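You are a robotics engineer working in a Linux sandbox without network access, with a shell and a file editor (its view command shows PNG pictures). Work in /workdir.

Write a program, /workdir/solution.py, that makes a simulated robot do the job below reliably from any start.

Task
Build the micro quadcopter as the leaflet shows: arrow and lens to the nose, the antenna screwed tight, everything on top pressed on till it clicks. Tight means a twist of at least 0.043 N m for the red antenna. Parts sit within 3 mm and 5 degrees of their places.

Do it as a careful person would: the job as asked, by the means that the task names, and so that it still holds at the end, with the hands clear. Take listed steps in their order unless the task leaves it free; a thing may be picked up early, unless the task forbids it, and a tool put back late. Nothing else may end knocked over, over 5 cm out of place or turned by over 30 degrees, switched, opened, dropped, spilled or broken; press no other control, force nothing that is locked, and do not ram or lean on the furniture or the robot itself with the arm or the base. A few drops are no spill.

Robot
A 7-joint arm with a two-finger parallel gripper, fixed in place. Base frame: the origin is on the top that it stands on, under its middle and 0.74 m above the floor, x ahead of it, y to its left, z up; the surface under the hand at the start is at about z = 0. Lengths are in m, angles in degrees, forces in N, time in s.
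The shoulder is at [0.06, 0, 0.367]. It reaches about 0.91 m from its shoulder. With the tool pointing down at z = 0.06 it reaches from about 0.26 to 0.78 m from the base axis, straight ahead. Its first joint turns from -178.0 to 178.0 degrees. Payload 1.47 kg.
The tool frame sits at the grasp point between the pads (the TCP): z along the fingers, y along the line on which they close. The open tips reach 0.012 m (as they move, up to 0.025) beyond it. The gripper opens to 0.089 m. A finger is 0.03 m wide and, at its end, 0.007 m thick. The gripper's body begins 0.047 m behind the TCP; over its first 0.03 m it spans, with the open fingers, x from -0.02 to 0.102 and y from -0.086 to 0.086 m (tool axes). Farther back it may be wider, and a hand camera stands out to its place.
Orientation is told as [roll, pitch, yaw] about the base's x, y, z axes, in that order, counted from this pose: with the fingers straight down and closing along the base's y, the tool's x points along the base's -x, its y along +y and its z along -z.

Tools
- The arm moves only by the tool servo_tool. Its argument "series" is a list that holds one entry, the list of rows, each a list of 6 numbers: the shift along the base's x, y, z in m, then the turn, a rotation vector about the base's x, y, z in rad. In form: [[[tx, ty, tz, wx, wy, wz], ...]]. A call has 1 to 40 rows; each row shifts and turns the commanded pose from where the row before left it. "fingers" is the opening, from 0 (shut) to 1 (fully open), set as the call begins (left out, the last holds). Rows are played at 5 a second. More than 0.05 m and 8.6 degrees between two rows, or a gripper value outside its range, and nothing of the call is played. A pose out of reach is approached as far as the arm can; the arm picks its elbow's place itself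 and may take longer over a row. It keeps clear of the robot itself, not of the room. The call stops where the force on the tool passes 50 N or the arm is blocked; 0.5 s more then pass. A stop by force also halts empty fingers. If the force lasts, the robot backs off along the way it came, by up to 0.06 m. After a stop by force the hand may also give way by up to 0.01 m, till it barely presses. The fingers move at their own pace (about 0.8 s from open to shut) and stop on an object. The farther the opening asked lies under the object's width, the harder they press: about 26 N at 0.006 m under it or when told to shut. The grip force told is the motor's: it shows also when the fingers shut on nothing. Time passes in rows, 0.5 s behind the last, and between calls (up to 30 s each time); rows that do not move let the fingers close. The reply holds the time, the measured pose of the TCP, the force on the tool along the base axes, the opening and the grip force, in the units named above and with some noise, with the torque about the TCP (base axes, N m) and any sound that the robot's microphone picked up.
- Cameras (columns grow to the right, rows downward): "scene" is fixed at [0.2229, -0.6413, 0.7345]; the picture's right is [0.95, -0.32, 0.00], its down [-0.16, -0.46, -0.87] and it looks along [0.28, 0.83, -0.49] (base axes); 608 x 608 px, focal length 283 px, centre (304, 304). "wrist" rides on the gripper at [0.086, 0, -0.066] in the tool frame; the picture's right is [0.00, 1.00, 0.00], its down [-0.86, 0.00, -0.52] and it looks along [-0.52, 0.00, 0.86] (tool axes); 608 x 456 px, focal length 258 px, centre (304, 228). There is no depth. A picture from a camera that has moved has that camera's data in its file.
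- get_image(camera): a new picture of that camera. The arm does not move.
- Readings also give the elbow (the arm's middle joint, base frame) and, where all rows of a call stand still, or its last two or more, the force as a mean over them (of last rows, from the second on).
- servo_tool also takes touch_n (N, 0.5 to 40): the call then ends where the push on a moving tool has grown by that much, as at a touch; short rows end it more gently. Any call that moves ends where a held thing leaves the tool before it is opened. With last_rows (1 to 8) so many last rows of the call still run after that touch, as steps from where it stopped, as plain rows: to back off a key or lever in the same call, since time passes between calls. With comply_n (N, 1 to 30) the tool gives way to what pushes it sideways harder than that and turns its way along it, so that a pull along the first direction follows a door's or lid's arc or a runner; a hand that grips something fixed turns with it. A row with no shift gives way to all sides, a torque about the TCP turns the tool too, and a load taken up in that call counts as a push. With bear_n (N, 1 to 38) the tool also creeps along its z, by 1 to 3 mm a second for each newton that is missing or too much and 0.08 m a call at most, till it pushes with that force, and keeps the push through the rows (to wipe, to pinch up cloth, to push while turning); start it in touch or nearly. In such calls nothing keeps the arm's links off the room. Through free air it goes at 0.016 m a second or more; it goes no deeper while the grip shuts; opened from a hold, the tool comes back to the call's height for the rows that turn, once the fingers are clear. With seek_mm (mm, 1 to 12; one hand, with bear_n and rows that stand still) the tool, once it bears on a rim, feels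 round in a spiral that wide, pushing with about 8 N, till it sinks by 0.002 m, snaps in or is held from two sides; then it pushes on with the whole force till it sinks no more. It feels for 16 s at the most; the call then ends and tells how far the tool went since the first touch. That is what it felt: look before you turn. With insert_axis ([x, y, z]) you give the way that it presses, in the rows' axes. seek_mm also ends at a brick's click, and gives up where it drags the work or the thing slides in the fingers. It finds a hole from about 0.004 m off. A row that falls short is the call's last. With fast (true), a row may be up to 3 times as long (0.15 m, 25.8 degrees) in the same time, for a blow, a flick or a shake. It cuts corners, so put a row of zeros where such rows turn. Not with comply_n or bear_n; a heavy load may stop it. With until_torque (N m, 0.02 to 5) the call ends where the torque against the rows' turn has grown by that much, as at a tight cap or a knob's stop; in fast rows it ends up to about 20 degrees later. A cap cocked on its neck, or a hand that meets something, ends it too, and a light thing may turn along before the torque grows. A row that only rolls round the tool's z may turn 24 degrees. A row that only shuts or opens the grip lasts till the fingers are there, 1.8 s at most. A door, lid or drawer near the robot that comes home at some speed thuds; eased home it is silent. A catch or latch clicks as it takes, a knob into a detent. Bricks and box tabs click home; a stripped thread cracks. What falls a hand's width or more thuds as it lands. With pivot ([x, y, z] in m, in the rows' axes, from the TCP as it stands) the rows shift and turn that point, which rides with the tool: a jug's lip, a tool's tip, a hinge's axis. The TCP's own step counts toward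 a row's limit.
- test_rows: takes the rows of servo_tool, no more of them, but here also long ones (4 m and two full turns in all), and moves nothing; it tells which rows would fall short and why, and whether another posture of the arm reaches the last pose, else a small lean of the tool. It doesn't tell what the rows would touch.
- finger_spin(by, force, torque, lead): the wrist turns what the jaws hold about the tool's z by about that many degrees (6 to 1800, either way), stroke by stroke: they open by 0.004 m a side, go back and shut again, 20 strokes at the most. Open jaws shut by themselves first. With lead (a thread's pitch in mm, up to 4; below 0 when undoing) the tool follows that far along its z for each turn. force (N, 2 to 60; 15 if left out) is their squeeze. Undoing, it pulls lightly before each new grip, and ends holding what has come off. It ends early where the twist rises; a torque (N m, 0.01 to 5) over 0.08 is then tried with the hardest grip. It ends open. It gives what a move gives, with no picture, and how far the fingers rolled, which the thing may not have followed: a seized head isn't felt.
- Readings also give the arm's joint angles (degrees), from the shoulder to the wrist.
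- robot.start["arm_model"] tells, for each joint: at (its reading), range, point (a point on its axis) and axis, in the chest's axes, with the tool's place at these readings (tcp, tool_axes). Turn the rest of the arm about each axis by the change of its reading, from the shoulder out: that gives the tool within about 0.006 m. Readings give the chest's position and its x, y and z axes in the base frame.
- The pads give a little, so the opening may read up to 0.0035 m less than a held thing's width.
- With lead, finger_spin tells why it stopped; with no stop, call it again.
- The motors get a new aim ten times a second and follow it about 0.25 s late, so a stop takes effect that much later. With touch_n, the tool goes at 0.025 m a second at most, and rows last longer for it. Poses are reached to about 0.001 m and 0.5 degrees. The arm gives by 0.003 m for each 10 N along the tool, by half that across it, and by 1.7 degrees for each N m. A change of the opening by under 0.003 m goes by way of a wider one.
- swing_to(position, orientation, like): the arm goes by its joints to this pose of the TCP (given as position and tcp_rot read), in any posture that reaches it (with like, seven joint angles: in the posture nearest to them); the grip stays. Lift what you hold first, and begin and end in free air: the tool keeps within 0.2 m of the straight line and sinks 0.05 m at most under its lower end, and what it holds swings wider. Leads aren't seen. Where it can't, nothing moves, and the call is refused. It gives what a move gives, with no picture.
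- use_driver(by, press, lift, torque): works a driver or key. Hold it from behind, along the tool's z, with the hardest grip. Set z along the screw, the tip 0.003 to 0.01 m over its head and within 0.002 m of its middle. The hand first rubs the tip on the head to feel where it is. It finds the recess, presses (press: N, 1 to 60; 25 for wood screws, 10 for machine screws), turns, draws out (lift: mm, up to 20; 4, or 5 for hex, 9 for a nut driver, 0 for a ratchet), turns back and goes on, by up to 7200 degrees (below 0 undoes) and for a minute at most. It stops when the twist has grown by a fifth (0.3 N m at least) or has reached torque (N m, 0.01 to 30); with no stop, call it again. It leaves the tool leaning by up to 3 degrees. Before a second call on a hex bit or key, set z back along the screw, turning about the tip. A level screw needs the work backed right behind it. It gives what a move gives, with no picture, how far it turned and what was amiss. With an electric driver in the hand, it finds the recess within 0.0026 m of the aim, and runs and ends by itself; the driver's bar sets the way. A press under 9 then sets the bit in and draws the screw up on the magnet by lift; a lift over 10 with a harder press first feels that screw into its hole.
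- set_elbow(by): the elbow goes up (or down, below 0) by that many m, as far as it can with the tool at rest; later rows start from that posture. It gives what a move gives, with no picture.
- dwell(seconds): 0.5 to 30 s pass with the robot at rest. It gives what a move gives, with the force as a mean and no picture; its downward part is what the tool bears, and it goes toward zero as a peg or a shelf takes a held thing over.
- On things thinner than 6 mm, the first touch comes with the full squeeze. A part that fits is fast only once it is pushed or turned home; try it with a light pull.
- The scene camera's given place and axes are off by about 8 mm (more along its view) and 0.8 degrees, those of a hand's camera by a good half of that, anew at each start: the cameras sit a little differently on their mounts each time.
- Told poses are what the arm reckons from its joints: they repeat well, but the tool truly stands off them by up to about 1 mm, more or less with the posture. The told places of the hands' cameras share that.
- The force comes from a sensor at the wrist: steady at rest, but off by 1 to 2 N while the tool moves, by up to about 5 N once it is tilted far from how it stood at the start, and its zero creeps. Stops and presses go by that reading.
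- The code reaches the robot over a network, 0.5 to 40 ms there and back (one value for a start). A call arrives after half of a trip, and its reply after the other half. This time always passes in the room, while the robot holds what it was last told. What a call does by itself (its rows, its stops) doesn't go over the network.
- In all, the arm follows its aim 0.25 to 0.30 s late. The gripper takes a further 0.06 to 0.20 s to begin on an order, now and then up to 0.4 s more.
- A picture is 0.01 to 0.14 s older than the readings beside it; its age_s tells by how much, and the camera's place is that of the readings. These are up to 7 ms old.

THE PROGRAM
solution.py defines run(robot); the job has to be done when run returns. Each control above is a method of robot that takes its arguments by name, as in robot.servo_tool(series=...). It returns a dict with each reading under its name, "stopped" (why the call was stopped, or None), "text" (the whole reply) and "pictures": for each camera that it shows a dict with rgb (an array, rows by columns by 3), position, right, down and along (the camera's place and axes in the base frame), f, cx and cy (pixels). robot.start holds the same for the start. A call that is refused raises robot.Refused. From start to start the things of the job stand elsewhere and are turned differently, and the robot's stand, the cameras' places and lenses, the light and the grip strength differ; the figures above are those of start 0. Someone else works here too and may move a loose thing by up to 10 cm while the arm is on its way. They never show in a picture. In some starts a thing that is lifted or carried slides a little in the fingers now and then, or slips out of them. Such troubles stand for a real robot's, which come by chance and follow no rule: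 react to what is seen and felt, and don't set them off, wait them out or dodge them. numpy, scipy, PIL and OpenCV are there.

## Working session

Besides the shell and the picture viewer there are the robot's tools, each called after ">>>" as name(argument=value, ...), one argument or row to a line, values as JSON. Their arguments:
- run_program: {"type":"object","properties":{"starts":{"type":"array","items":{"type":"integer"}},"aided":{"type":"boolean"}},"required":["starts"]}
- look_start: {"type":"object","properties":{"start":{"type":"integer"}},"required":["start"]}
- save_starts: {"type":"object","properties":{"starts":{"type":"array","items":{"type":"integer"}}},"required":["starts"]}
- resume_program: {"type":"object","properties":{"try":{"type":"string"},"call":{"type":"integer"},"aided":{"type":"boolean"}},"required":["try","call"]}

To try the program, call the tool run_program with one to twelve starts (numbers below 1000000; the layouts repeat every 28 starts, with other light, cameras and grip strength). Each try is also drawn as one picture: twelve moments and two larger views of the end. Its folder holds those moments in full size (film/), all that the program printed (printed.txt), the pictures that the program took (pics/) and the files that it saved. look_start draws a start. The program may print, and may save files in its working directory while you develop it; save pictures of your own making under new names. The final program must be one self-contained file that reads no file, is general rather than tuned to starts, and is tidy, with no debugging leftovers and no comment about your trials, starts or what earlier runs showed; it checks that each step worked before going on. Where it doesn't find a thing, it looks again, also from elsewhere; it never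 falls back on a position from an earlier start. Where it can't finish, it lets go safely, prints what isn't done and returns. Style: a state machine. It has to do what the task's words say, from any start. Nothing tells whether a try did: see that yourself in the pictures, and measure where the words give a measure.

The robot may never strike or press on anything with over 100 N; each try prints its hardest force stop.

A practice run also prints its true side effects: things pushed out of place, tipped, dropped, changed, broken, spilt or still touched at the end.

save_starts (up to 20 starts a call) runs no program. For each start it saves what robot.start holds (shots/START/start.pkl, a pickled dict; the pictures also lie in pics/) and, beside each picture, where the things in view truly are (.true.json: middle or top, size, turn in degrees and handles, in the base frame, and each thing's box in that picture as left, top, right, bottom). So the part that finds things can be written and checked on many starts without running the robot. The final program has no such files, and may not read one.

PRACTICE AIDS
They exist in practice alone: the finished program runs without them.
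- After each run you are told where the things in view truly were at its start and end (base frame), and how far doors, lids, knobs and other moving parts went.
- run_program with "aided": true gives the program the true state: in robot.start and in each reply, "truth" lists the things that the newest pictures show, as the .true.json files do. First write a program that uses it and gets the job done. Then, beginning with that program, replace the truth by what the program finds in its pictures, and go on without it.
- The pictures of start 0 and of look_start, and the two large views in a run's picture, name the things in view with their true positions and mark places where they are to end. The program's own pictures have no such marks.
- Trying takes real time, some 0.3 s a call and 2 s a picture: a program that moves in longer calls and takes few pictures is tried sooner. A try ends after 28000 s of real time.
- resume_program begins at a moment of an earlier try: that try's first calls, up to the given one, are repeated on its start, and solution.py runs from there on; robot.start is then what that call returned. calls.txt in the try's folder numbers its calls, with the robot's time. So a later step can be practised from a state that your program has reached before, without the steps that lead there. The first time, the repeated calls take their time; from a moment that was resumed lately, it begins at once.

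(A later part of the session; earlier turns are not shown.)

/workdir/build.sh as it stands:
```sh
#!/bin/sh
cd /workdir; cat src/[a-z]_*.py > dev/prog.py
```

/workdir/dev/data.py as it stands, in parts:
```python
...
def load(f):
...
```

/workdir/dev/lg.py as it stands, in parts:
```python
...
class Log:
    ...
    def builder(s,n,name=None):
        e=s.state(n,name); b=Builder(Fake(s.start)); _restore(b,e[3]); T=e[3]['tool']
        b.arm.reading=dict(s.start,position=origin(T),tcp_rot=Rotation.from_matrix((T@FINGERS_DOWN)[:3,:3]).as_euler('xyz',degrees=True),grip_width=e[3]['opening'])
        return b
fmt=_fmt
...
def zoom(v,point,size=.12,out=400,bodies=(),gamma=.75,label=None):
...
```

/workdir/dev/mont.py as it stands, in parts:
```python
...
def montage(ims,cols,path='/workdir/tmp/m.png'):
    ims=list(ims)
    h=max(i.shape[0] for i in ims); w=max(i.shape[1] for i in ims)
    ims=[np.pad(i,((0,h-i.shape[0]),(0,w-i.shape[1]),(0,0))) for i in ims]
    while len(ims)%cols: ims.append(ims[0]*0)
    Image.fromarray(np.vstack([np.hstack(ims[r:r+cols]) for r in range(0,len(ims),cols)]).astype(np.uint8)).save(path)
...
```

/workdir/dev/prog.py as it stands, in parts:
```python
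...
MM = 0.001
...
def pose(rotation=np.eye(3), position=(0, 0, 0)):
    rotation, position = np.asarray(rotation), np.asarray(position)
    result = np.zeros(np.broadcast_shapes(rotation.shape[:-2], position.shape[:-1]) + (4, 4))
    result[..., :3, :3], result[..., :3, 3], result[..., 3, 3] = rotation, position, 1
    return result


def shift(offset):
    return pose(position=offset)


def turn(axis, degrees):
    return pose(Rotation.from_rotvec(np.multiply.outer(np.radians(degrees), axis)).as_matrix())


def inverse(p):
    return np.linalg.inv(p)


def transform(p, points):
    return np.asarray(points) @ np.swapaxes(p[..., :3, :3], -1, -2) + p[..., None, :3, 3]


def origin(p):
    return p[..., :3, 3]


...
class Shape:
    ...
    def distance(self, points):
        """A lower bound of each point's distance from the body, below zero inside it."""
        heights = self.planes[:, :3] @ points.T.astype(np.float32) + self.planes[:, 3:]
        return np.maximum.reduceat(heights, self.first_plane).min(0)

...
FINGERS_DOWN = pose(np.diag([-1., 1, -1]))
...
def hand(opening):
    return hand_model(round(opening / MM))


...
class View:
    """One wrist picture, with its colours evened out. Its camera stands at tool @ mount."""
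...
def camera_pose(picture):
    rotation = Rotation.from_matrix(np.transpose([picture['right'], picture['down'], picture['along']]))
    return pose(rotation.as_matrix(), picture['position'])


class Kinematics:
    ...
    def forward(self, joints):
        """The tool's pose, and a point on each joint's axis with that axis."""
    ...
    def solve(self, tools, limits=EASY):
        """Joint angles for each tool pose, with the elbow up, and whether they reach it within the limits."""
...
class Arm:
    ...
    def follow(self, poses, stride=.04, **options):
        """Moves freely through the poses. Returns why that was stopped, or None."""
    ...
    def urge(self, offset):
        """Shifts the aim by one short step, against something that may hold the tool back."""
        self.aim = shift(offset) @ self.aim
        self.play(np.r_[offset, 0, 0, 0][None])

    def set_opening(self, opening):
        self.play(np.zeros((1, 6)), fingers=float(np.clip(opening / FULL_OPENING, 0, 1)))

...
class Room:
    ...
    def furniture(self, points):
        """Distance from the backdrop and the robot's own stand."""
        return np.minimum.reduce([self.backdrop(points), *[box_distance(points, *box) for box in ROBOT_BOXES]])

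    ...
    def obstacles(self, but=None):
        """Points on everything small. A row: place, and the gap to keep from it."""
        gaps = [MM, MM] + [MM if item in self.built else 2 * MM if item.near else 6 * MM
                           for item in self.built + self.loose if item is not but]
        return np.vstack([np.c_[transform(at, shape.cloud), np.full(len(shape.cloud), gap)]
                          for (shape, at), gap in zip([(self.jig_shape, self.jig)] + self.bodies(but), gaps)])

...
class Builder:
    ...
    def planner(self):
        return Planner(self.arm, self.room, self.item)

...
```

```bash
cd /workdir; export OMP_NUM_THREADS=1 OPENBLAS_NUM_THREADS=1; grep -n "def hand" -A32 src/*.py; cat > tmp/h1.py <<'E'
import sys; sys.path.insert(0,'/workdir/dev')
from lg import *
L=Log('042_start116'); b=L.builder(513,'grip'); r=b.room
print('leaflet',fmt(r.leaflet),'jig',fmt(r.jig))
T=pose(Rotation.from_euler('xyz',[0,10,-135.6],degrees=True).as_matrix(),[.389,.3828,.0638])@FINGERS_DOWN
sh,pts=hand(.018)
P=transform(T,pts); d=r.furniture(P); k=d.argmin(); print('hand gap',d[k],pts[k]*1e3,P[k])
j,_=b.arm.kinematics.solve(T[None]); print(j)
_,points,axes=b.arm.kinematics.forward(np.array([[57,32,-6,128,11,10,-3.]]))
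print(points[0],r.furniture(points[0]))
pl=b.planner(); print([ (i.kind.name,fmt(i.pose)) for i in r.loose])
loc=transform(inverse(T),pl.obstacles[:,:3]); d=sh.distance(loc); k=d.argmin(); print('obst',d[k],loc[k]*1e3,pl.obstacles[k])
E
python tmp/h1.py; ls runs/042_start116 runs/042_start116/film; grep -i leaflet runs/042_start116/*.txt | head
```

```text
src/c_vision.py:23:def hand_model(opening_mm):
src/c_vision.py-24-    """The hand as a shape in the tool's frame, and points along its edges."""
src/c_vision.py-25-    camera = prism([(39, -60), (96, -60), (111, -80), (111, -128), (39, -128)], -51, 51)[:, [0, 2, 1]]
src/c_vision.py-26-    knuckle = box(-21, 21, 45, 79 + opening_mm / 8, -100, min(opening_mm / 2 - 80, -45))
src/c_vision.py-27-    shape = Shape(painted('black', *finger_solids(opening_mm * MM), *mirrored(knuckle, Y), camera,
src/c_vision.py-28-                          box(-43, 43, -64, 64, -170, -72)))
src/c_vision.py-29-    place, *_, solid = shape.edges
src/c_vision.py-30-    return shape, np.vstack([shape.corners, place[solid < 2][::2], place[solid >= 2][::12]])
src/c_vision.py-31-
src/c_vision.py-32-
src/c_vision.py:33:def hand(opening):
src/c_vision.py-34-    return hand_model(round(opening / MM))
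src/c_vision.py-35-
src/c_vision.py-36-
src/c_vision.py-37-# ------------------------------------------------------------------------------------------ vision
src/c_vision.py-38-
src/c_vision.py-39-class View:
src/c_vision.py-40-    """One wrist picture, with its colours evened out. Its camera stands at tool @ mount."""
src/c_vision.py-41-
src/c_vision.py-42-    def __init__(self, picture, tool, opening, mount, gains=1):
src/c_vision.py-43-        self.tool, self.opening, self.mount = tool, opening, mount
src/c_vision.py-44-        self.focal, self.centre = picture['f'], np.array([picture['cx'], picture['cy']])
src/c_vision.py-45-        rgb = picture['rgb'] * np.float32(gains)
src/c_vision.py-46-        self.rgb = rgb * np.float32(125 / np.median(rgb[:len(rgb) * 2 // 3:4, ::4].max(-1)))
src/c_vision.py-47-
src/c_vision.py-48-    @property
src/c_vision.py-49-    def camera(self):
src/c_vision.py-50-        return self.tool @ self.mount
src/c_vision.py-51-
src/c_vision.py-52-    def pixels(self, local):
src/c_vision.py-53-        return self.centre + self.focal * local[..., :2] / np.maximum(local[..., 2:], .01)
src/c_vision.py-54-
src/c_vision.py-55-    def project(self, points):
src/c_vision.py-56-        return self.pixels(transform(inverse(self.camera), points))
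src/c_vision.py-57-
src/c_vision.py-58-    def rays(self, pixels):
src/c_vision.py-59-        local = np.concatenate([(pixels - self.centre) / self.focal, np.ones_like(pixels[..., :1])], -1)
src/c_vision.py-60-        return unit(local @ self.camera[:3, :3].T)
src/c_vision.py-61-
src/c_vision.py-62-    def sample(self, pixels, image=None, method=cv2.INTER_LINEAR):
src/c_vision.py-63-        image = self.rgb if image is None else image
src/c_vision.py-64-        at = (pixels - .5).astype(np.float32).reshape(-1, pixels.shape[-2], 2)
src/c_vision.py-65-        values = [cv2.remap(image, at[k:k + 30000], None, method) for k in range(0, len(at), 30000)]
leaflet (413.6,535.2,-0.0) tilt 0.0 yaw 0.5 jig (425.2,280.1,26.0) tilt 0.0 yaw -0.1
hand gap 0.006690542286776336 [ 96. -51. -60.] [0.41 0.48 0.14]
[[ 50.4   31.5   -1.05 128.6   -2.11   9.96   7.16]]
[[0.06 0.   0.37]
 [0.06 0.   0.37]
 [0.14 0.13 0.62]
 [0.17 0.16 0.59]
 [0.3  0.3  0.29]
 [0.3  0.3  0.29]
 [0.37 0.37 0.21]] [-0.08 -0.08  0.17  0.16  0.22  0.22  0.14]
[('orange propeller', '(391.9,383.8,18.1) tilt 0.0 yaw -135.7')]
obst 0.008920951 [ -7.58  56.62 -38.4 ] [0.42 0.33 0.1  0.  ]
runs/042_start116:
calls.txt
film
film.png
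log.pkl
pics
printed.txt
solution.py
trace.txt

runs/042_start116/film:
00_0s.png
01_52s.png
02_78s.png
03_115s.png
04_145s.png
05_203s.png
06_261s.png
07_364s.png
08_504s.png
09_697s.png
10_815s.png
11_936s.png
```

```bash
cd /workdir; sed -n 1,36p src/c_vision.py; sed -n 66,260p src/c_vision.py
```

```text
# -------------------------------------------------------------------------------------------- hand

FULL_OPENING = 0.0889
FINGERS_DOWN = pose(np.diag([-1., 1, -1]))


def fingertip(opening):
    """How far the fingertips reach beyond the TCP."""
    return np.sqrt(.055 ** 2 - (opening / 2 - .009) ** 2) - .03004


def finger_solids(opening):
    pad, tip = opening / MM / 2, fingertip(opening) / MM
    sections = [(15, pad, pad + 7, tip), (15, pad, pad + 12, tip - 38), (17, pad + 2, pad + 35, tip - 56),
                (19, 12, 72, -100)]
    slices = [box(-x, x, inner, outer, z - .1, z) for x, inner, outer, z in sections]
    return [solid for pair in zip(slices, slices[1:]) for solid in mirrored(np.vstack(pair), Y)]


@lru_cache(maxsize=None)
def hand_model(opening_mm):
    """The hand as a shape in the tool's frame, and points along its edges."""
    camera = prism([(39, -60), (96, -60), (111, -80), (111, -128), (39, -128)], -51, 51)[:, [0, 2, 1]]
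    knuckle = box(-21, 21, 45, 79 + opening_mm / 8, -100, min(opening_mm / 2 - 80, -45))
    shape = Shape(painted('black', *finger_solids(opening_mm * MM), *mirrored(knuckle, Y), camera,
                          box(-43, 43, -64, 64, -170, -72)))
    place, *_, solid = shape.edges
    return shape, np.vstack([shape.corners, place[solid < 2][::2], place[solid >= 2][::12]])


def hand(opening):
    return hand_model(round(opening / MM))


        return np.concatenate(values).reshape(pixels.shape[:-1] + image.shape[2:])

    @cached_property
    def free(self):
        """1 where the picture shows the room, 0 where it may show the hand."""
        mask = np.zeros(self.rgb.shape[:2], np.uint8)
        mask[3:int(self.centre[1] + .62 * self.focal), 3:-3] = 1
        for solid in finger_solids(self.opening):
            corners = self.pixels(transform(inverse(self.mount), solid * MM))
            cv2.fillConvexPoly(mask, cv2.convexHull(corners.astype(np.int32)), 0)
        return cv2.erode(mask, np.ones((5, 5))).astype(np.float32)

    def shows(self, points):
        return self.sample(self.project(points), self.free) > .5


@dataclass
class Sight:
    """A view of a body, with the bodies that may hide it. The body's pose is sought in the given frame."""
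    view: View
    hiding: list = field(default_factory=list)
    in_hand: bool = False
    frame: np.ndarray = field(default_factory=pose)

    @property
    def camera(self):
        return inverse(self.frame) @ self.view.camera

    def features(self, shape, poses, exact):
        """The outline and the patches of the shape at each pose, and the poses from the camera."""
        local = inverse(self.camera) @ poses
        eyes = origin(inverse(local))
        if not exact:
            return *shape.sketch(eyes), local
        count = 500 if shape.radius > .05 else 220
        return shape.outline(eyes[0], count)[None], shape.patches(eyes[0], 150)[None], local

    def seen(self, points, exact):
        """Which of these points (camera frame) nothing known stands in front of."""
        pixels = self.view.pixels(points)
        seen = self.view.sample(pixels, self.view.free) > .5
        if self.in_hand:
            between_fingers = abs(transform(self.view.mount, points)[..., 1]) < self.view.opening / 2 + 2.5 * MM
            seen |= between_fingers & (abs(pixels - self.view.centre) < self.view.centre - 4).all(-1)
        for shape, at in self.hiding if exact else []:
            camera = inverse(at) @ self.camera
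            rays = points[0] @ camera[:3, :3].T
            near = norm(np.cross(unit(rays), shape.middle - origin(camera)), axis=1) < shape.radius
            if near.any():
                seen[0, near] &= shape.cast(origin(camera), rays[near])[1] > .995
        return seen

    def match(self, outline, local, reach, exact):
        """Looks across each model edge for the picture's edge, up to reach pixels either way.

        Returns the points in the camera frame, the gradient of their pixel offsets, the offsets
        found, the strength of each edge (0 to 1) and which points are in sight.
        """
        view = self.view
        points = transform(local, outline[..., :3])
        across = unit((outline[..., 3:6] @ np.swapaxes(local[:, :3, :3], 1, 2))[..., :2])
        step = max(reach / 6, .5 if exact else .75)
        gap = max(1, round(1.5 / step))
        half = int(np.ceil(reach / step))
        offsets = np.arange(-half - gap, half + gap + 1) * step
        lines = view.pixels(points)[..., None, :] + offsets[:, None] * across[..., None, :]
        if exact:
            along = across[..., None, ::-1] * (1, -1)
            rgb = sum(view.sample(lines + k * along, method=cv2.INTER_CUBIC) for k in (-1, 0, 1)) / 3
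        else:
            rgb = view.sample(lines)
        inside = outline[..., 6:7].astype(int)
        own = likeness(rgb, inside)
        before, after = own[..., :-2 * gap], own[..., 2 * gap:]
        alike = outline[..., 7:8] == inside
        colour = np.where(alike, .8 * np.minimum(before, after), before * (1 - .7 * after))
        pale = (inside == COLOURS.index('white')) | (inside == COLOURS.index('shaded'))
        colour = np.where(pale, .3 + .7 * np.maximum(colour, .6 * before), colour)
        span = max(1, round(.9 / step))
        change = np.roll(rgb, -span, -2) - np.roll(rgb, span, -2)
        change = np.sqrt(np.einsum('...i,...i', change, change))[..., gap:-gap]
        offsets = offsets[gap:-gap]
        strength = colour * change / (change + 14) * 1.25
        best = (strength * np.exp(-.5 * (offsets / reach) ** 2)).argmax(-1)[..., None]
        for _ in range(2 if exact else 0):
            best = np.clip(best, 1, 2 * half - 1)
            best = best - 1 + np.take_along_axis(change, best + [-1, 0, 1], -1).argmax(-1)[..., None]
        best = np.clip(best, 1, 2 * half - 1)
        a, b, c = np.moveaxis(np.take_along_axis(change, best + [-1, 0, 1], -1), -1, 0)
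        found = offsets[best[..., 0]] + step * np.clip((c - a) / np.maximum(4 * b - 2 * a - 2 * c, 1e-3), -1, 1)
        slant = -(across * points[..., :2]).sum(-1, keepdims=True) / points[..., 2:]
        gradient = np.concatenate([across, slant], -1) * view.focal / points[..., 2:]
        strength = np.minimum(np.take_along_axis(strength, best, -1)[..., 0], 1)
        return points, gradient, found, strength, self.seen(points, exact)


# How far a fit may stray from its guess: along x, y, z (m) and about them (rad).
LOOSE = (.02, .02, .02, 1, 1, 1)
FLAT = (.02, .02, 1e-5, 1e-4, 1e-4, 1)
LEVEL = (.02, .02, .01, .02, .02, 1)
STILL = (.0006, .0006, .0006, .02, .012, .1)
SLIDING = (.0006, .0006, .005, .02, .012, .1)
SWINGING = (.0006, .0006, .005, .02, .5, .3)


def robust_step(jacobian, offsets, weights, reach, drift, sigma):
    """The step that best explains the edge offsets, given the drift so far from a prior guess."""
    stiffness, step = 1 / np.square(sigma), np.zeros_like(drift)
    for spread in (reach, reach / 2, reach / 4):
        residual = offsets - np.einsum('nki,ni->nk', jacobian, step)
        weighted = np.swapaxes(jacobian * (weights / (1 + (residual / spread) ** 2))[..., None], 1, 2)
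        step = np.linalg.solve(weighted @ jacobian + np.diag(stiffness),
                               weighted @ offsets[..., None] - (stiffness * drift)[..., None])[..., 0]
    return step


def pose_jacobian(camera, points, gradient, pivots):
    gradient = gradient @ camera[:3, :3].T
    return np.concatenate([gradient, np.cross(transform(camera, points) - pivots[:, None], gradient)], -1)


def refine(shape, sights, poses, reaches, sigma=LOOSE, exact=False):
    """Draws each of the poses toward the edges in the pictures; an exact fit takes a single pose."""
    start = poses = poses @ shift(shape.middle)
    for reach in reaches:
        rows = []
        for sight in sights:
            outline, _, local = sight.features(shape, poses @ shift(-shape.middle), exact)
            points, gradient, found, strength, seen = sight.match(outline, local, reach, exact)
            weights = strength * seen * 150 / max(outline.shape[1], 1) / reach
            rows.append((pose_jacobian(sight.camera, points, gradient, origin(poses)), found, weights))
        rows = [np.concatenate(column, 1) for column in zip(*rows)]
        poses = advance(poses, robust_step(*rows, reach, difference(start, poses), sigma))
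    return poses @ shift(-shape.middle)


def agreement(shape, sights, poses, exact=False):
    """How well the pictures bear out each pose, from 0 to 1."""
    total, weight = 0, 1e-6
    for sight in sights:
        outline, patches, local = sight.features(shape, poses, exact)
        _, _, found, strength, seen = sight.match(outline, local, 2, exact)
        edges = (strength * np.exp(-.5 * (found / (.8 if exact else 1.1)) ** 2) * seen).sum(1)
        points = transform(local, patches[..., :3])
        shown = sight.seen(points, exact)
        colours = likeness(sight.view.sample(sight.view.pixels(points)), patches[..., 3].astype(int))
        share = seen.mean(1)
        total += share * (.6 * edges / (seen.sum(1) + 1) + .4 * (colours * shown).sum(1) / (shown.sum(1) + 1))
        weight += share
    return total / np.maximum(weight, .5)


def polish(shape, sights, start, sigma=LOOSE, reaches=(2.5, 1.5, 1.5)):
    fitted = refine(shape, sights, start[None], reaches, sigma, exact=True)
    return fitted[0], agreement(shape, sights, fitted, exact=True)[0]


def best_fit(fits):
    return max(fits, key=lambda fit: fit[1])


def locate(shape, sight, guess, sigma):
    """The best fit of a body that may stand a few cm beside the guess, with its score."""
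    offsets = np.linspace(-.032, .032, 9)
    poses = refine(shape, [sight], shift(grid(offsets, offsets, [0])) @ guess, (8, 6, 4, 3, 2), sigma)
    poses = distinct(poses, agreement(shape, [sight], poses), 4)
    return best_fit(polish(shape, [sight], p, sigma) for p in poses)


def calibrate(shape, sights, start):
    """Fits the camera's mount together with the pose of a body that lies flat; returns both.

    The first rounds go by where each picture alone puts the body, the later ones by the edges.
    """
    mount = told = sights[0].view.mount
    body, alone = start, [locate(shape, sight, start, LEVEL) for sight in sights]
    alone = [(inverse(sight.camera) @ fitted, score) for sight, (fitted, score) in zip(sights, alone)]
    for reach in (40, 20, 10, 4, 3, 2, 1.5, 1.5):
        rows = []
        for sight, (fitted, score) in zip(sights, alone):
            outline, _, local = sight.features(shape, body[None], True)
            points, gradient, found, strength, seen = sight.match(outline, local, reach, True)
            if reach > 5:
                found = (gradient * (transform(fitted, outline[..., :3]) - points)).sum(-1)
                strength = ramp(score, .3, .6)
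            of_body = pose_jacobian(sight.camera, points, gradient, origin(body)[None])
            of_mount = -pose_jacobian(mount, points, gradient, origin(mount)[None])
            rows.append((np.concatenate([of_body, of_mount], -1), found, strength * seen / reach))
        rows = [np.concatenate(column, 1) for column in zip(*rows)]
        drift = np.r_[difference(start, body), difference(told, mount)][None]
        step = robust_step(*rows, reach, drift, FLAT + (.005,) * 3 + (.01,) * 3)[0]
        body, mount = advance(body, step[:6]), advance(mount, step[6:])
        for sight in sights:
            sight.view.mount = mount
    return body, mount
```

View /workdir/runs/042_start116/film/10_815s.png

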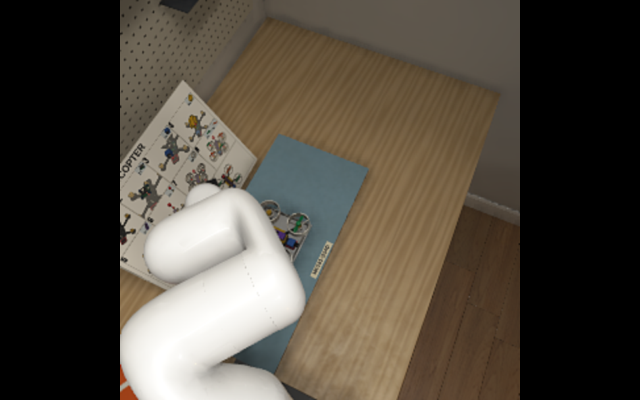

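```bash
cd /workdir; ls shots/4 shots/4/pics; python - <<'E'
import json,glob
for f in glob.glob('/workdir/shots/4/**/*scene*.true.json',recursive=True):
    d=json.load(open(f))
    for t in (d if isinstance(d,list) else d.get('things',d)):
        print(t)
E
tail -30 runs/042_start116/printed.txt
```

```text
shots/4:
pics
start.pkl

shots/4/pics:
000_scene.json
000_scene.png
000_scene.true.json
000_wrist.json
000_wrist.png
000_wrist.true.json
{'name': 'green flight controller', 'centre': [0.776, 0.355, 0.007], 'size': [0.033, 0.033, 0.013], 'yaw': 56.0, 'tilt': 0, 'foot_top_z': [0.0, 0.014], 'box': [427, 151, 453, 176]}
{'name': 'blue camera', 'centre': [0.639, 0.323, 0.028], 'size': [0.019, 0.028, 0.019], 'yaw': -142.0, 'tilt': 0, 'foot_top_z': [0.018, 0.037], 'box': [352, 179, 371, 200]}
{'name': 'yellow cover', 'centre': [0.687, 0.436, 0.021], 'size': [0.039, 0.063, 0.026], 'yaw': -69.0, 'tilt': 31, 'foot_top_z': [-0.006, 0.048], 'box': [357, 108, 398, 134]}
{'name': 'slim purple battery', 'centre': [0.765, 0.159, 0.01], 'size': [0.017, 0.058, 0.019], 'yaw': -177.0, 'tilt': 180, 'foot_top_z': [0.0, 0.019], 'box': [448, 260, 470, 300]}
{'name': 'red antenna', 'centre': [0.241, 0.236, 0.048], 'size': [0.018, 0.018, 0.059], 'yaw': 45.0, 'tilt': 0, 'foot_top_z': [0.018, 0.077], 'box': [93, 264, 114, 285]}
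{'name': 'white duct', 'centre': [0.233, 0.177, 0.029], 'size': [0.058, 0.057, 0.022], 'yaw': 169.0, 'tilt': 0, 'foot_top_z': [0.018, 0.04], 'box': [85, 297, 128, 339]}
{'name': 'white duct', 'centre': [0.528, 0.083, 0.011], 'size': [0.058, 0.057, 0.022], 'yaw': -60.0, 'tilt': 0, 'foot_top_z': [0.0, 0.022], 'box': [294, 331, 333, 372]}
{'name': 'white duct', 'centre': [0.322, 0.11, 0.02], 'size': [0.058, 0.057, 0.022], 'yaw': 64.0, 'tilt': 19, 'foot_top_z': [-0.003, 0.042], 'box': [151, 334, 193, 375]}
{'name': 'white duct', 'centre': [0.227, 0.297, 0.029], 'size': [0.058, 0.057, 0.022], 'yaw': -169.0, 'tilt': 0, 'foot_top_z': [0.018, 0.04], 'box': [74, 222, 117, 263]}
{'name': 'orange propeller', 'centre': [0.392, 0.384, 0.025], 'size': [0.049, 0.012, 0.013], 'yaw': 44.0, 'tilt': 0, 'foot_top_z': [0.018, 0.031], 'box': [187, 165, 208, 189]}
{'name': 'orange propeller', 'centre': [0.653, 0.15, 0.025], 'size': [0.049, 0.012, 0.013], 'yaw': 79.0, 'tilt': 0, 'foot_top_z': [0.018, 0.031], 'box': [385, 279, 393, 311]}
{'name': 'green propeller', 'centre': [0.246, 0.102, 0.007], 'size': [0.049, 0.012, 0.013], 'yaw': -97.0, 'tilt': 0, 'foot_top_z': [0.0, 0.013], 'box': [119, 353, 129, 386]}
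{'name': 'green propeller', 'centre': [0.44, 0.116, 0.007], 'size': [0.049, 0.012, 0.013], 'yaw': -69.0, 'tilt': 0, 'foot_top_z': [0.0, 0.013], 'box': [244, 326, 261, 354]}
{'name': 'carbon frame', 'centre': [0.425, 0.28, 0.042], 'size': [0.121, 0.116, 0.032], 'yaw': 0.0, 'tilt': 0, 'foot_top_z': [0.026, 0.058], 'box': [183, 194, 270, 270]}
{'name': 'quadcopter leaflet', 'centre': [0.409, 0.535, 0.133], 'size': [0.42, 0.193, 0.265], 'yaw': 1.0, 'tilt': 0, 'foot_top_z': [0.0, 0.265], 'box': [56, 0, 335, 168]}
{'name': 'blue jig board', 'centre': [0.425, 0.28, 0.017], 'size': [0.58, 0.28, 0.034], 'yaw': 0.0, 'tilt': 0, 'foot_top_z': [0.0, 0.034], 'box': [33, 129, 430, 356]}
GRIP: the fingers missed the cover
GRIP: the duct has been moved
INSPECT: the duct is not where it was seen
GRIP: the fingers missed the orange propeller
GRIP: the fingers missed the orange propeller
GRIP: the fingers missed the orange propeller
GRIP: the fingers missed the orange propeller
The quadcopter is built.
clock 935.9 calls 616 cpu 83 rss 313
```

```bash
cd /workdir; cat dev/resume.py; cat dev/trace.py; sed -n 512,522p runs/042_start116/calls.txt | cut -c1-150; ls tmp | head -100
```

```text
# python dev/resume.py RUNGLOB:N[:until] ... [+extra.py]  -> solution.py that resumes whichever snapshot matches the start pose
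import sys,base64,os; os.system('/workdir/build.sh'); sys.path.insert(0,'/workdir/dev')
from lg import *
R=[]; extra=''
for a in sys.argv[1:]:
    if a[0]=='+': extra=open(a[1:]).read(); continue
    name,n,*until=a.split(':'); L=Log(name); e=L.state(int(n))
    R.append((e[1],e[2],e[3],L.start,*map(int,until))); print('resume',L.dir,'call',e[2],e[1])
s=open('/workdir/dev/prog.py').read()+open('/workdir/dev/trace.py').read()
s+=f'''
import base64
_ALL = pickle.loads(base64.b64decode({base64.b64encode(pickle.dumps(R))!r}))
_run = run
def run(robot):
    global RESUME
    if 'position' not in robot.start: robot.start = robot.dwell(seconds=.5)
    RESUME = min(_ALL, key=lambda r: norm(origin(r[2]['tool']) - robot.start['position']))
    _run(robot)
'''+extra
open('/workdir/solution.py','w').write(s)


# ---- development trace
import pickle, time, traceback
RESUME = None
MOST_TRIES = 12
class _Proxy:
    def __init__(s, robot, out, n=0):
        s._r, s._out, s.n, s.start, s.Refused, s.clock = robot, out, n, robot.start, robot.Refused, 0
    def __getattr__(s, name):
        f = getattr(s._r, name)
        def call(**kw):
            s.n += 1
            try:
                r = f(**kw)
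            except s._r.Refused as e:
                s._out(f'  #{s.n} {name} REFUSED {e}'); raise
            s.clock = r.get('clock', s.clock)
            if name == 'test_rows':
                if r.get('would fall short'): s._out(f"  #{s.n} test_rows {str(r.get('would fall short'))[:200]}")
            elif name == 'get_image':
                s._out(f'  #{s.n} image' + (f" HEARD {r['heard']}" if r.get('heard') else ''))
            else:
                rows = len(kw['series'][0]) if 'series' in kw else ''
                opts = {k: (round(v, 3) if isinstance(v, float) else v) for k, v in kw.items() if k not in ('series', 'position', 'orientation', 'like')}
                s._out(f"  #{s.n} t={s.clock} {name} {rows} {opts} p={r['position']} rot={r['tcp_rot']} F={r['force']} w={r['grip_width']} g={r['finger_force']} j={[round(a) for a in r['joint angles']]}"
                       + (f" STOP {r['stopped']}" if r.get('stopped') else '') + (f" HEARD {r['heard']}" if r.get('heard') else ''))
            return r
        return call
def _fmt(p):
    return f"({p[0,3]*1e3:.1f},{p[1,3]*1e3:.1f},{p[2,3]*1e3:.1f}) tilt {angle_between(p[:3,2],Z):.1f} yaw {np.degrees(np.arctan2(p[1,0],p[0,0])):.1f}"
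def _snap(b):
    r = b.room; it = lambda i: (i.kind.name, i.pose.copy(), i.score, i.near, i.trouble)
    return dict(mount=b.arm.mount, told=b.arm.told_mount, gains=b.arm.gains, tool=b.arm.tool, opening=b.arm.opening, hold=b.hold, failed=list(b.failed), tries=b.tries, surveys=b.surveys,
                plan=b.plan and dict(b.plan.__dict__), snaps=(b.snaps, b.arm.snaps, list(b.arm.pops), b.tight, b.lost_catches), joints=b.arm.reading['joint angles'], steps=[leaflet_steps().index(s) for s in b.steps],
                room=r and dict(frame=r.frame, jig=r.jig, leaflet=r.leaflet, built=[it(i) for i in r.built], loose=[it(i) for i in r.loose], dismissed=[it(i) for i in r.dismissed]),
                item=r.loose.index(b.item) if r and b.item in r.loose else None)
def _restore(b, s):
    ALL = leaflet_steps(); kinds = {st.kind.name: st.kind for st in ALL}; it = lambda t: Item(kinds[t[0]], *t[1:])
    b.arm.mount, b.arm.told_mount, b.arm.gains = s['mount'], s['told'], s['gains']
    b.hold, b.failed, b.tries, b.surveys = s['hold'], s['failed'], s['tries'], s['surveys']
    if 'snaps' in s:
        b.snaps, b.arm.snaps, b.arm.pops, b.tight, b.lost_catches = s['snaps']; b.steps = [ALL[i] for i in s['steps']]
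    b.plan = s['plan'] and Grip(**{'held': s['plan']['tool'], 'lift': s['plan']['way'], **s['plan']})
    if s['room']:
        q = s['room']; b.room = r = Room(q['frame']); r.jig, r.leaflet = q['jig'], q['leaflet']
        if isinstance(q['built'], int):
            r.built = [Item(st.kind, r.frame @ st.seat) for st in ALL[:q['built']]]; b.steps = ALL[q['built']:]
            b.snaps = b.arm.snaps = sum(i.kind.joint is Joint.CATCH for i in r.built)
        else:
            r.built = [it(t) for t in q['built']]
        r.loose, r.dismissed = [it(t) for t in q['loose']], [it(t) for t in q['dismissed']]
        b.item = None if s['item'] is None else r.loose[s['item']]
def run(robot):
    tf, lf = open('trace.txt', 'w'), open('log.pkl', 'wb')
    def out(s): tf.write(s + '\n'); tf.flush()
    def log(*a): pickle.dump(a, lf); lf.flush()
    px = _Proxy(robot, out, RESUME[1] if RESUME else 0)
    if RESUME:
        px.start = {**RESUME[3], **{k: v for k, v in robot.start.items() if k not in ('pictures', 'arm_model')}}
        px.start['pictures'] = RESUME[3]['pictures']
    start0 = RESUME[3] if RESUME else {k: ({c: {a: b for a, b in p.items() if a != 'rgb'} for c, p in v.items()} if k == 'pictures' else v) for k, v in robot.start.items()}
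    log('start', start0)
    if RESUME:
        now, px.start = px.start, start0
    b = Builder(px)
    if RESUME:
        b.arm.reading = now; b.arm.aim = b.arm.tool; _restore(b, RESUME[2])
    def wrap(cls, name, before=None, after=None):
        f = getattr(cls, name)
        def g(*a, **k):
            t = time.process_time()
            if before: before(*a, **k)
            try:
                r = f(*a, **k)
            except Setback as e:
                out(f'  !! {name}: {e}'); raise
            if after: after(r, time.process_time() - t, *a, **k)
            return r
        setattr(cls, name, g)
    for st in State:
        n = st.name.lower()
        def before(s, n=n):
            out(f"== {n} #{px.n} t={px.clock} tries={s.tries} built={len(s.room.built) if s.room else 0} " + (f'{s.item.kind.name} {_fmt(s.item.pose)} score {s.item.score:.2f}' if s.item else ''))
            log('state', n, px.n, _snap(s))
        wrap(Builder, n, before)
    wrap(Builder, 'straighten', before=lambda s: out(f"  !! straighten {s.arm.reading['joint angles']} vs {s.arm.kinematics.solve(s.arm.tool[None])[0][0].round()}"))
    wrap(Builder, 'push', after=lambda r, t, s, seat, most: out(f'  pressed clicked={s.clicked} height {s.height_over(seat)*1e3:.1f}'))
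    wrap(Arm, 'look', after=lambda v, t, s: log('view', px.n, v.tool, v.opening, v.mount, s.gains, v.focal, v.centre))
    seen = []
    def discovered(r, t, s, v):
        new = [i for i in s.room.loose if i not in seen]; seen.extend(new)
        if new or t > .1: out(f'  discover {t:.1f}s missing {len(s.steps) - len(s.room.loose)} frame {_fmt(s.room.frame)}' + ''.join(f'\n     {i.kind.name} {_fmt(i.pose)} {i.score:.2f}' for i in new))
    wrap(Builder, 'discover', after=discovered)
    wrap(Room, 'follow_frame', after=lambda r, t, s, v: out(f'  follow_frame {t:.1f}s {_fmt(s.frame)}'))
    wrap(Builder, 'measure_hold', after=lambda r, t, s, v: (out(f'  hold moved {r[0]*1e3:.2f} turned {r[1]:.1f} score {agreement(s.item.kind.shape,[Sight(v,in_hand=True,frame=v.tool)],s.hold[None],True)[0]:.2f} part {_fmt(s.arm.tool@s.hold)}'), log('hold', px.n, s.item.kind.name, s.hold)))
    wrap(Builder, 'measure_frame', after=lambda r, t, s, v: out(f'  frame {_fmt(s.room.frame)}'))
    wrap(Planner, 'grip_for', after=lambda r, t, s, *a: out(f'  grip_for {t:.1f}s ' + (f'direct={r.direct} w={r.width*1e3:.1f} open={r.opening*1e3:.1f} lean={lean(s.handled.pose@r.tool):.0f} slant={lean(r.tool):.0f} heading={heading(s.handled.pose@r.tool):.0f} at={(origin(r.tool)*1e3).round(1)}' if r else 'None')))
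    wrap(Room, 'confirm', after=lambda r, t, s, item, *a: out(f'  confirm {r} {_fmt(item.pose)}'))
    def seat_fit(r, t, s, item, views, clicked):
        sights = [Sight(view, hiding=s.bodies(but=item)) for view in views]
        fitted, score = polish(item.kind.shape, sights, item.pose, (.0005, .0005, .003, .02, .02, .05), (4, 3, 2, 1.5))
        out(f'  on_seat {r} clicked={clicked} score {score:.2f} off {_fmt(inverse(item.pose)@fitted)}')
    wrap(Room, 'on_seat', after=seat_fit)
    try:
        if RESUME:
            first = State[RESUME[0].upper()]
            state = first
            while state is not State.FINISH and b.tries <= MOST_TRIES:
                try:
                    state = getattr(b, state.name.lower())()
                except (Setback, b.robot.Refused) as trouble:
                    print(f'{state.name}: {trouble}')
                    state = b.recover(trouble)
                if len(RESUME) > 4 and len(b.room.built) >= RESUME[4]: break
            b.finish()
        else:
            b.run()
    except Exception:
        out(traceback.format_exc()); raise
    finally:
        print(f'clock {px.clock} calls {px.n} cpu {time.process_time():.0f} rss {__import__("resource").getrusage(0).ru_maxrss//1024}')
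512 807.0 s servo_tool
513 807.0 s get_image
514 809.0 s servo_tool
515 809.1 s test_rows
516 813.2 s servo_tool
517 813.2 s get_image
518 813.3 s test_rows
519 815.2 s servo_tool
520 815.9 s servo_tool
521 817.0 s servo_tool
522 817.2 s test_rows
a1.py
a2.py
b1.py
b2.py
b_old.py
bad_101_12.pkl
bad_101_30.pkl
bad_101_38.pkl
bad_101_50.pkl
bad_101_66.pkl
bad_101_9.pkl
bad_102_51.pkl
bad_102_80.pkl
bad_103_106.pkl
bad_103_64.pkl
bad_1_104.pkl
bad_1_110.pkl
bad_1_13.pkl
bad_1_141.pkl
bad_1_26.pkl
bad_1_3.pkl
bad_1_37.pkl
bad_1_46.pkl
bad_1_97.pkl
bad_2_115.pkl
bad_2_129.pkl
bad_2_24.pkl
bad_2_29.pkl
bad_2_62.pkl
bad_2_76.pkl
board.py
c1.py
c2.py
c3.py
c4.py
c5.py
cal.pkl
col.py
d1.py
d2.py
d3.py
d4.py
d5.py
d6.py
d7.py
d8.py
d9.py
ductcol.pkl
ducts.pkl
e1.py
e2.py
e3.py
e4.py
e5.py
e6.py
e7.py
e8.py
e9.py
ed1.py
ed2.py
ed3.py
ed4.py
edit1.py
edit2.py
edit3.py
edit4.py
edit5.py
edit6.py
f1.py
f2.py
f3.py
f4.py
f5.py
fits.pkl
g1.py
g2.py
g3.py
g4.py
grips.pkl
h1.py
h2.py
h3.py
h4.py
h5.py
h6.py
h7.py
h8.py
h9.py
k1.py
l1.py
m.png
m1.png
m1.py
m2.png
m2.py
m3.py
m4.py
m4a.py
m5.py
mnt.py
```

```bash
cd /workdir; ./build.sh; cat dev/prog.py > solution.py; cat >> solution.py <<'E'

def run(robot):
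    import pickle
    st = robot.dwell(seconds=.5)
    class A(Arm):
        def __init__(s):
            s.robot, s.reading = robot, st
            s.aim = s.tool; s.snaps = 0; s.pops = []
    arm = A(); top = arm.tool
    for off in [(0,0),(0,.005),(0,-.005),(-.012,0),(.012,0),(-.03,0)]:
        a = shift((*off,0)) @ top
        arm.follow([a], .01)
        f0 = np.array(robot.dwell(seconds=.5)['force'])
        arm.follow([shift(-.015*Z)@a], .005, touch_n=3)
        s = arm.follow([shift(-.036*Z)@a], .001, touch_n=3)
        if s:
            arm.urge(-.001*Z)
        r = robot.dwell(seconds=.5)
        print(off, bool(s), r['position'], (np.array(r['force'])-f0).round(1), r['moment'])
        arm.follow([a], .01)
    sc = robot.get_image(camera='scene')['pictures']['scene']
    eye, along = np.array(sc['position']), np.array(sc['along'])
    print(eye, along)
    arm.follow([shift(.2*Z)@top], .04)
    goal = eye + .3*along - .0*Z
    out = []
    yaw0 = np.degrees(np.arctan2(along[1], along[0]))
    for turned in (0, 90):
        T = shift(goal) @ turn(Z, yaw0 + turned) @ FINGERS_DOWN
        ang = Rotation.from_matrix((T @ FINGERS_DOWN)[:3, :3]).as_euler('xyz', degrees=True)
        try:
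            arm.reading = robot.swing_to(position=origin(T).tolist(), orientation=ang.tolist())
        except robot.Refused as e:
            print(e); continue
        for op in (.012, .018, .04, .0889):
            arm.set_opening(op)
            p = robot.get_image(camera='scene')['pictures']['scene']
            out.append((arm.tool, arm.opening, p))
    pickle.dump(out, open('hand.pkl','wb'))
E
```

```text
(no output)
```

>>> resume_program(
  try="042_start116",
  call=518,
)

```text
start 116: the program ran to its end; ended at 889 s after 62 calls; force stops 0; side effects: none; picture: runs/043_start116/film.png
truly, at the start (base frame, m): green flight controller middle [0.776, 0.355, 0.007], turned 56.0 degrees; blue camera middle [0.639, 0.323, 0.028], turned -142.0 degrees; yellow cover middle [0.687, 0.436, 0.021], turned -69.0 degrees; slim purple battery middle [0.765, 0.159, 0.01], turned -177.0 degrees; red antenna middle [0.241, 0.236, 0.048], turned 45.0 degrees; white duct middle [0.233, 0.177, 0.029], turned 169.0 degrees; white duct middle [0.528, 0.083, 0.011], turned -60.0 degrees; white duct middle [0.322, 0.11, 0.02], turned 64.0 degrees; white duct middle [0.227, 0.297, 0.029], turned -169.0 degrees; orange propeller middle [0.392, 0.384, 0.025], turned 44.0 degrees; orange propeller middle [0.653, 0.15, 0.025], turned 79.0 degrees; green propeller middle [0.246, 0.102, 0.007], turned -97.0 degrees; green propeller middle [0.441, 0.116, 0.007], turned -69.0 degrees; carbon frame middle [0.425, 0.28, 0.042], turned 0.0 degrees; blue jig board middle [0.425, 0.28, 0.017], turned 0.0 degrees
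truly, at the end (base frame, m): blue camera middle [0.425, 0.228, 0.047], turned 0.0 degrees; yellow cover middle [0.425, 0.28, 0.05], turned 0.0 degrees; slim purple battery middle [0.425, 0.28, 0.066], turned 1.0 degrees; red antenna middle [0.425, 0.327, 0.072], turned 39.0 degrees; white duct middle [0.375, 0.237, 0.048], turned 118.0 degrees; white duct middle [0.475, 0.238, 0.048], turned -120.0 degrees; white duct middle [0.475, 0.322, 0.048], turned 118.0 degrees; white duct middle [0.375, 0.321, 0.048], turned 121.0 degrees; orange propeller middle [0.392, 0.384, 0.025], turned 44.0 degrees; orange propeller middle [0.375, 0.237, 0.058], turned 0.0 degrees; green propeller middle [0.375, 0.321, 0.058], turned -180.0 degrees; green propeller middle [0.475, 0.238, 0.058], turned 0.0 degrees
(0, 0) True [0.389, 0.3824, 0.0638] [-1.3  2.8  2.2] [-0.22, -0.16, -0.02]
(0, 0.005) True [0.3886, 0.3873, 0.0551] [-1.   0.7  1.5] [-0.05, -0.08, -0.03]
(0, -0.005) True [0.3886, 0.3775, 0.0649] [-0.7 -0.2  3.2] [-0.17, -0.16, -0.04]
(-0.012, 0) True [0.3764, 0.3819, 0.0547] [ 0.  -0.2  2.2] [-0.01, -0.02, -0.01]
(0.012, 0) True [0.4006, 0.3828, 0.0576] [0.4 0.6 0.2] [-0.05, -0.04, 0.01]
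(-0.03, 0) False [0.358, 0.3819, 0.0496] [-0.2 -0.1  0.4] [0.01, -0.05, -0.01]
[0.1735 0.0348 0.9879] [ 0.3766  0.1765 -0.9094]
```

```bash
cd /workdir; export OMP_NUM_THREADS=1 OPENBLAS_NUM_THREADS=1; cat runs/043_start116/printed.txt | tail -4; cat > tmp/h1.py <<'E'
import sys; sys.path.insert(0,'/workdir/dev')
from lg import *
D=pickle.load(open('runs/043_start116/hand.pkl','rb')); ims=[]
for T,op,p in D:
    v=View(p,camera_pose(p),0,np.eye(4)); v.rgb=p['rgb'].astype(np.float32)
    print(fmt(T),op)
    ims.append(zoom(v,origin(T@shift(-.05*Z)),.26,500,bodies=[(hand(op)[0],T)],label=f'{op}')[::-1,::-1].copy())
montage(ims,cols=4)
E
python tmp/h1.py
```

```text
(-0.012, 0) True [0.3764, 0.3819, 0.0547] [ 0.  -0.2  2.2] [-0.01, -0.02, -0.01]
(0.012, 0) True [0.4006, 0.3828, 0.0576] [0.4 0.6 0.2] [-0.05, -0.04, 0.01]
(-0.03, 0) False [0.358, 0.3819, 0.0496] [-0.2 -0.1  0.4] [0.01, -0.05, -0.01]
[0.1735 0.0348 0.9879] [ 0.3766  0.1765 -0.9094]
(286.9,87.9,715.2) tilt 180.0 yaw -154.9 0.012
(286.9,87.9,715.2) tilt 180.0 yaw -154.9 0.0179
(286.9,87.9,715.1) tilt 180.0 yaw -154.9 0.04
(286.9,87.9,715.1) tilt 180.0 yaw -154.9 0.0885
(286.9,87.9,714.8) tilt 179.7 yaw -64.9 0.012
(286.9,87.9,714.8) tilt 179.7 yaw -64.9 0.0179
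(286.8,88.2,714.7) tilt 179.7 yaw -64.9 0.04
(286.6,88.1,715.2) tilt 179.7 yaw -64.9 0.0888
```

View /workdir/tmp/m.png

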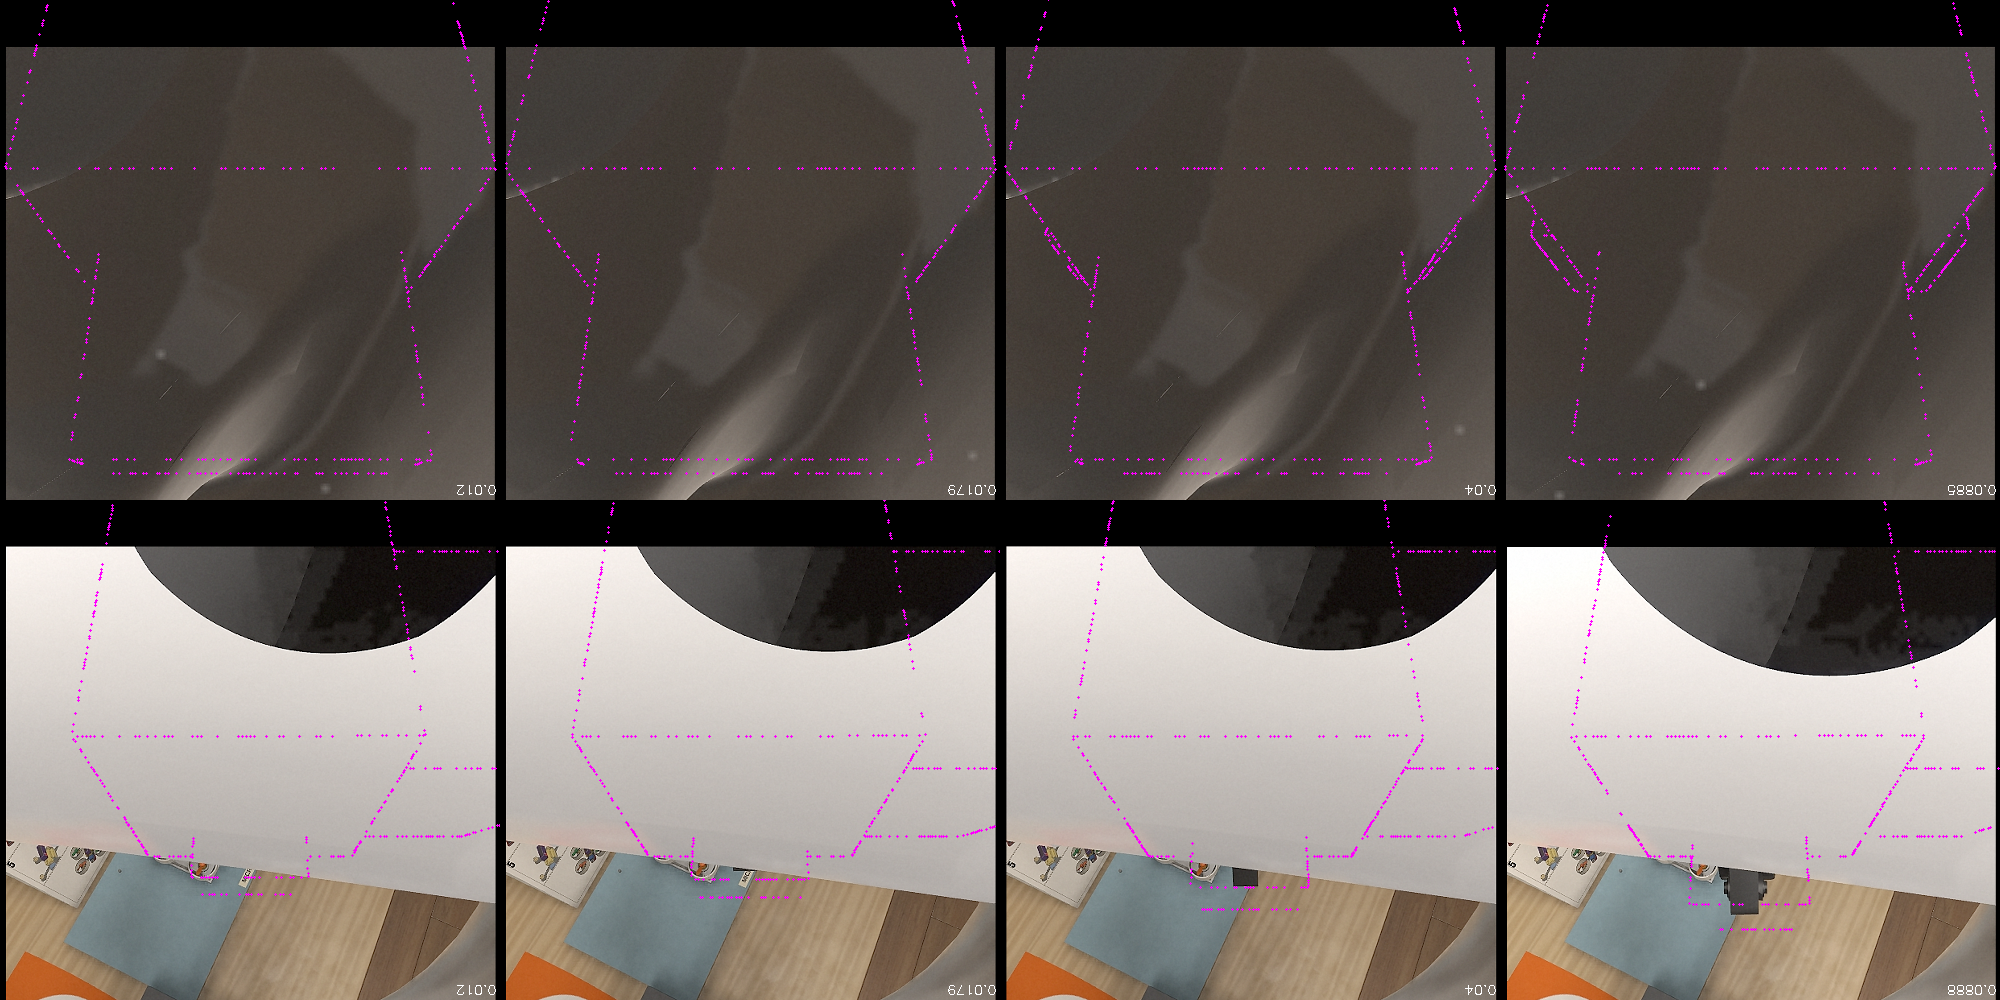

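```bash
cd /workdir; cat dev/prog.py > solution.py; cat >> solution.py <<'E'

def run(robot):
    import pickle
    st = robot.dwell(seconds=.5)
    class A(Arm):
        def __init__(s):
            s.robot, s.reading = robot, st
            s.aim = s.tool; s.snaps = 0; s.pops = []
    arm = A(); top = arm.tool
    ant = np.array([.4253, .3271, .1012])
    arm.follow([shift(.05*Z)@top], .02)
    att = turn(Z, -90) @ FINGERS_DOWN     # camera toward +y?
    att = turn(Z, -180) @ FINGERS_DOWN
    hi = .135
    arm.follow([shift((ant[0], ant[1]+.06, hi)) @ att], .02)
    res = []
    for op in (.012, .024, .06):
        arm.set_opening(op)
        for y in (14, 19, 24, 29, 34, 39, 44, 49, 54):
            yy = op/2 + y*MM
            if ant[1] + yy + .0087 > .408: continue
            a = shift((ant[0], ant[1] + yy + .0087, hi)) @ att
            arm.follow([a], .02)
            s = arm.follow([shift((.047-hi)*Z)@a], .004, touch_n=2)
            p = origin(arm.tool)
            print(f'open {arm.opening*1e3:.1f} y {(p[1]-ant[1]-.0087)*1e3:.1f} (pad+{y}) stop {bool(s)} z {(p[2]-ant[2])*1e3:.1f}', arm.reading['force'])
            arm.follow([a], .02)
    sc = robot.get_image(camera='scene')['pictures']['scene']
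    eye, along = np.array(sc['position']), np.array(sc['along'])
    arm.follow([shift(.2*Z)@arm.tool], .04)
    out = []
    yaw0 = np.degrees(np.arctan2(along[1], along[0]))
    T = shift(eye + .33*along) @ turn(Z, yaw0) @ turn(Y, -112) @ FINGERS_DOWN @ shift(.07*Z)
    ang = Rotation.from_matrix((T @ FINGERS_DOWN)[:3, :3]).as_euler('xyz', degrees=True)
    arm.reading = robot.swing_to(position=origin(T).tolist(), orientation=ang.tolist())
    for op in (.0, .018, .04, .0889):
        arm.set_opening(op)
        p = robot.get_image(camera='scene')['pictures']['scene']
        out.append((arm.tool, arm.opening, p))
    pickle.dump(out, open('hand.pkl','wb'))
E
```

```text
(no output)
```

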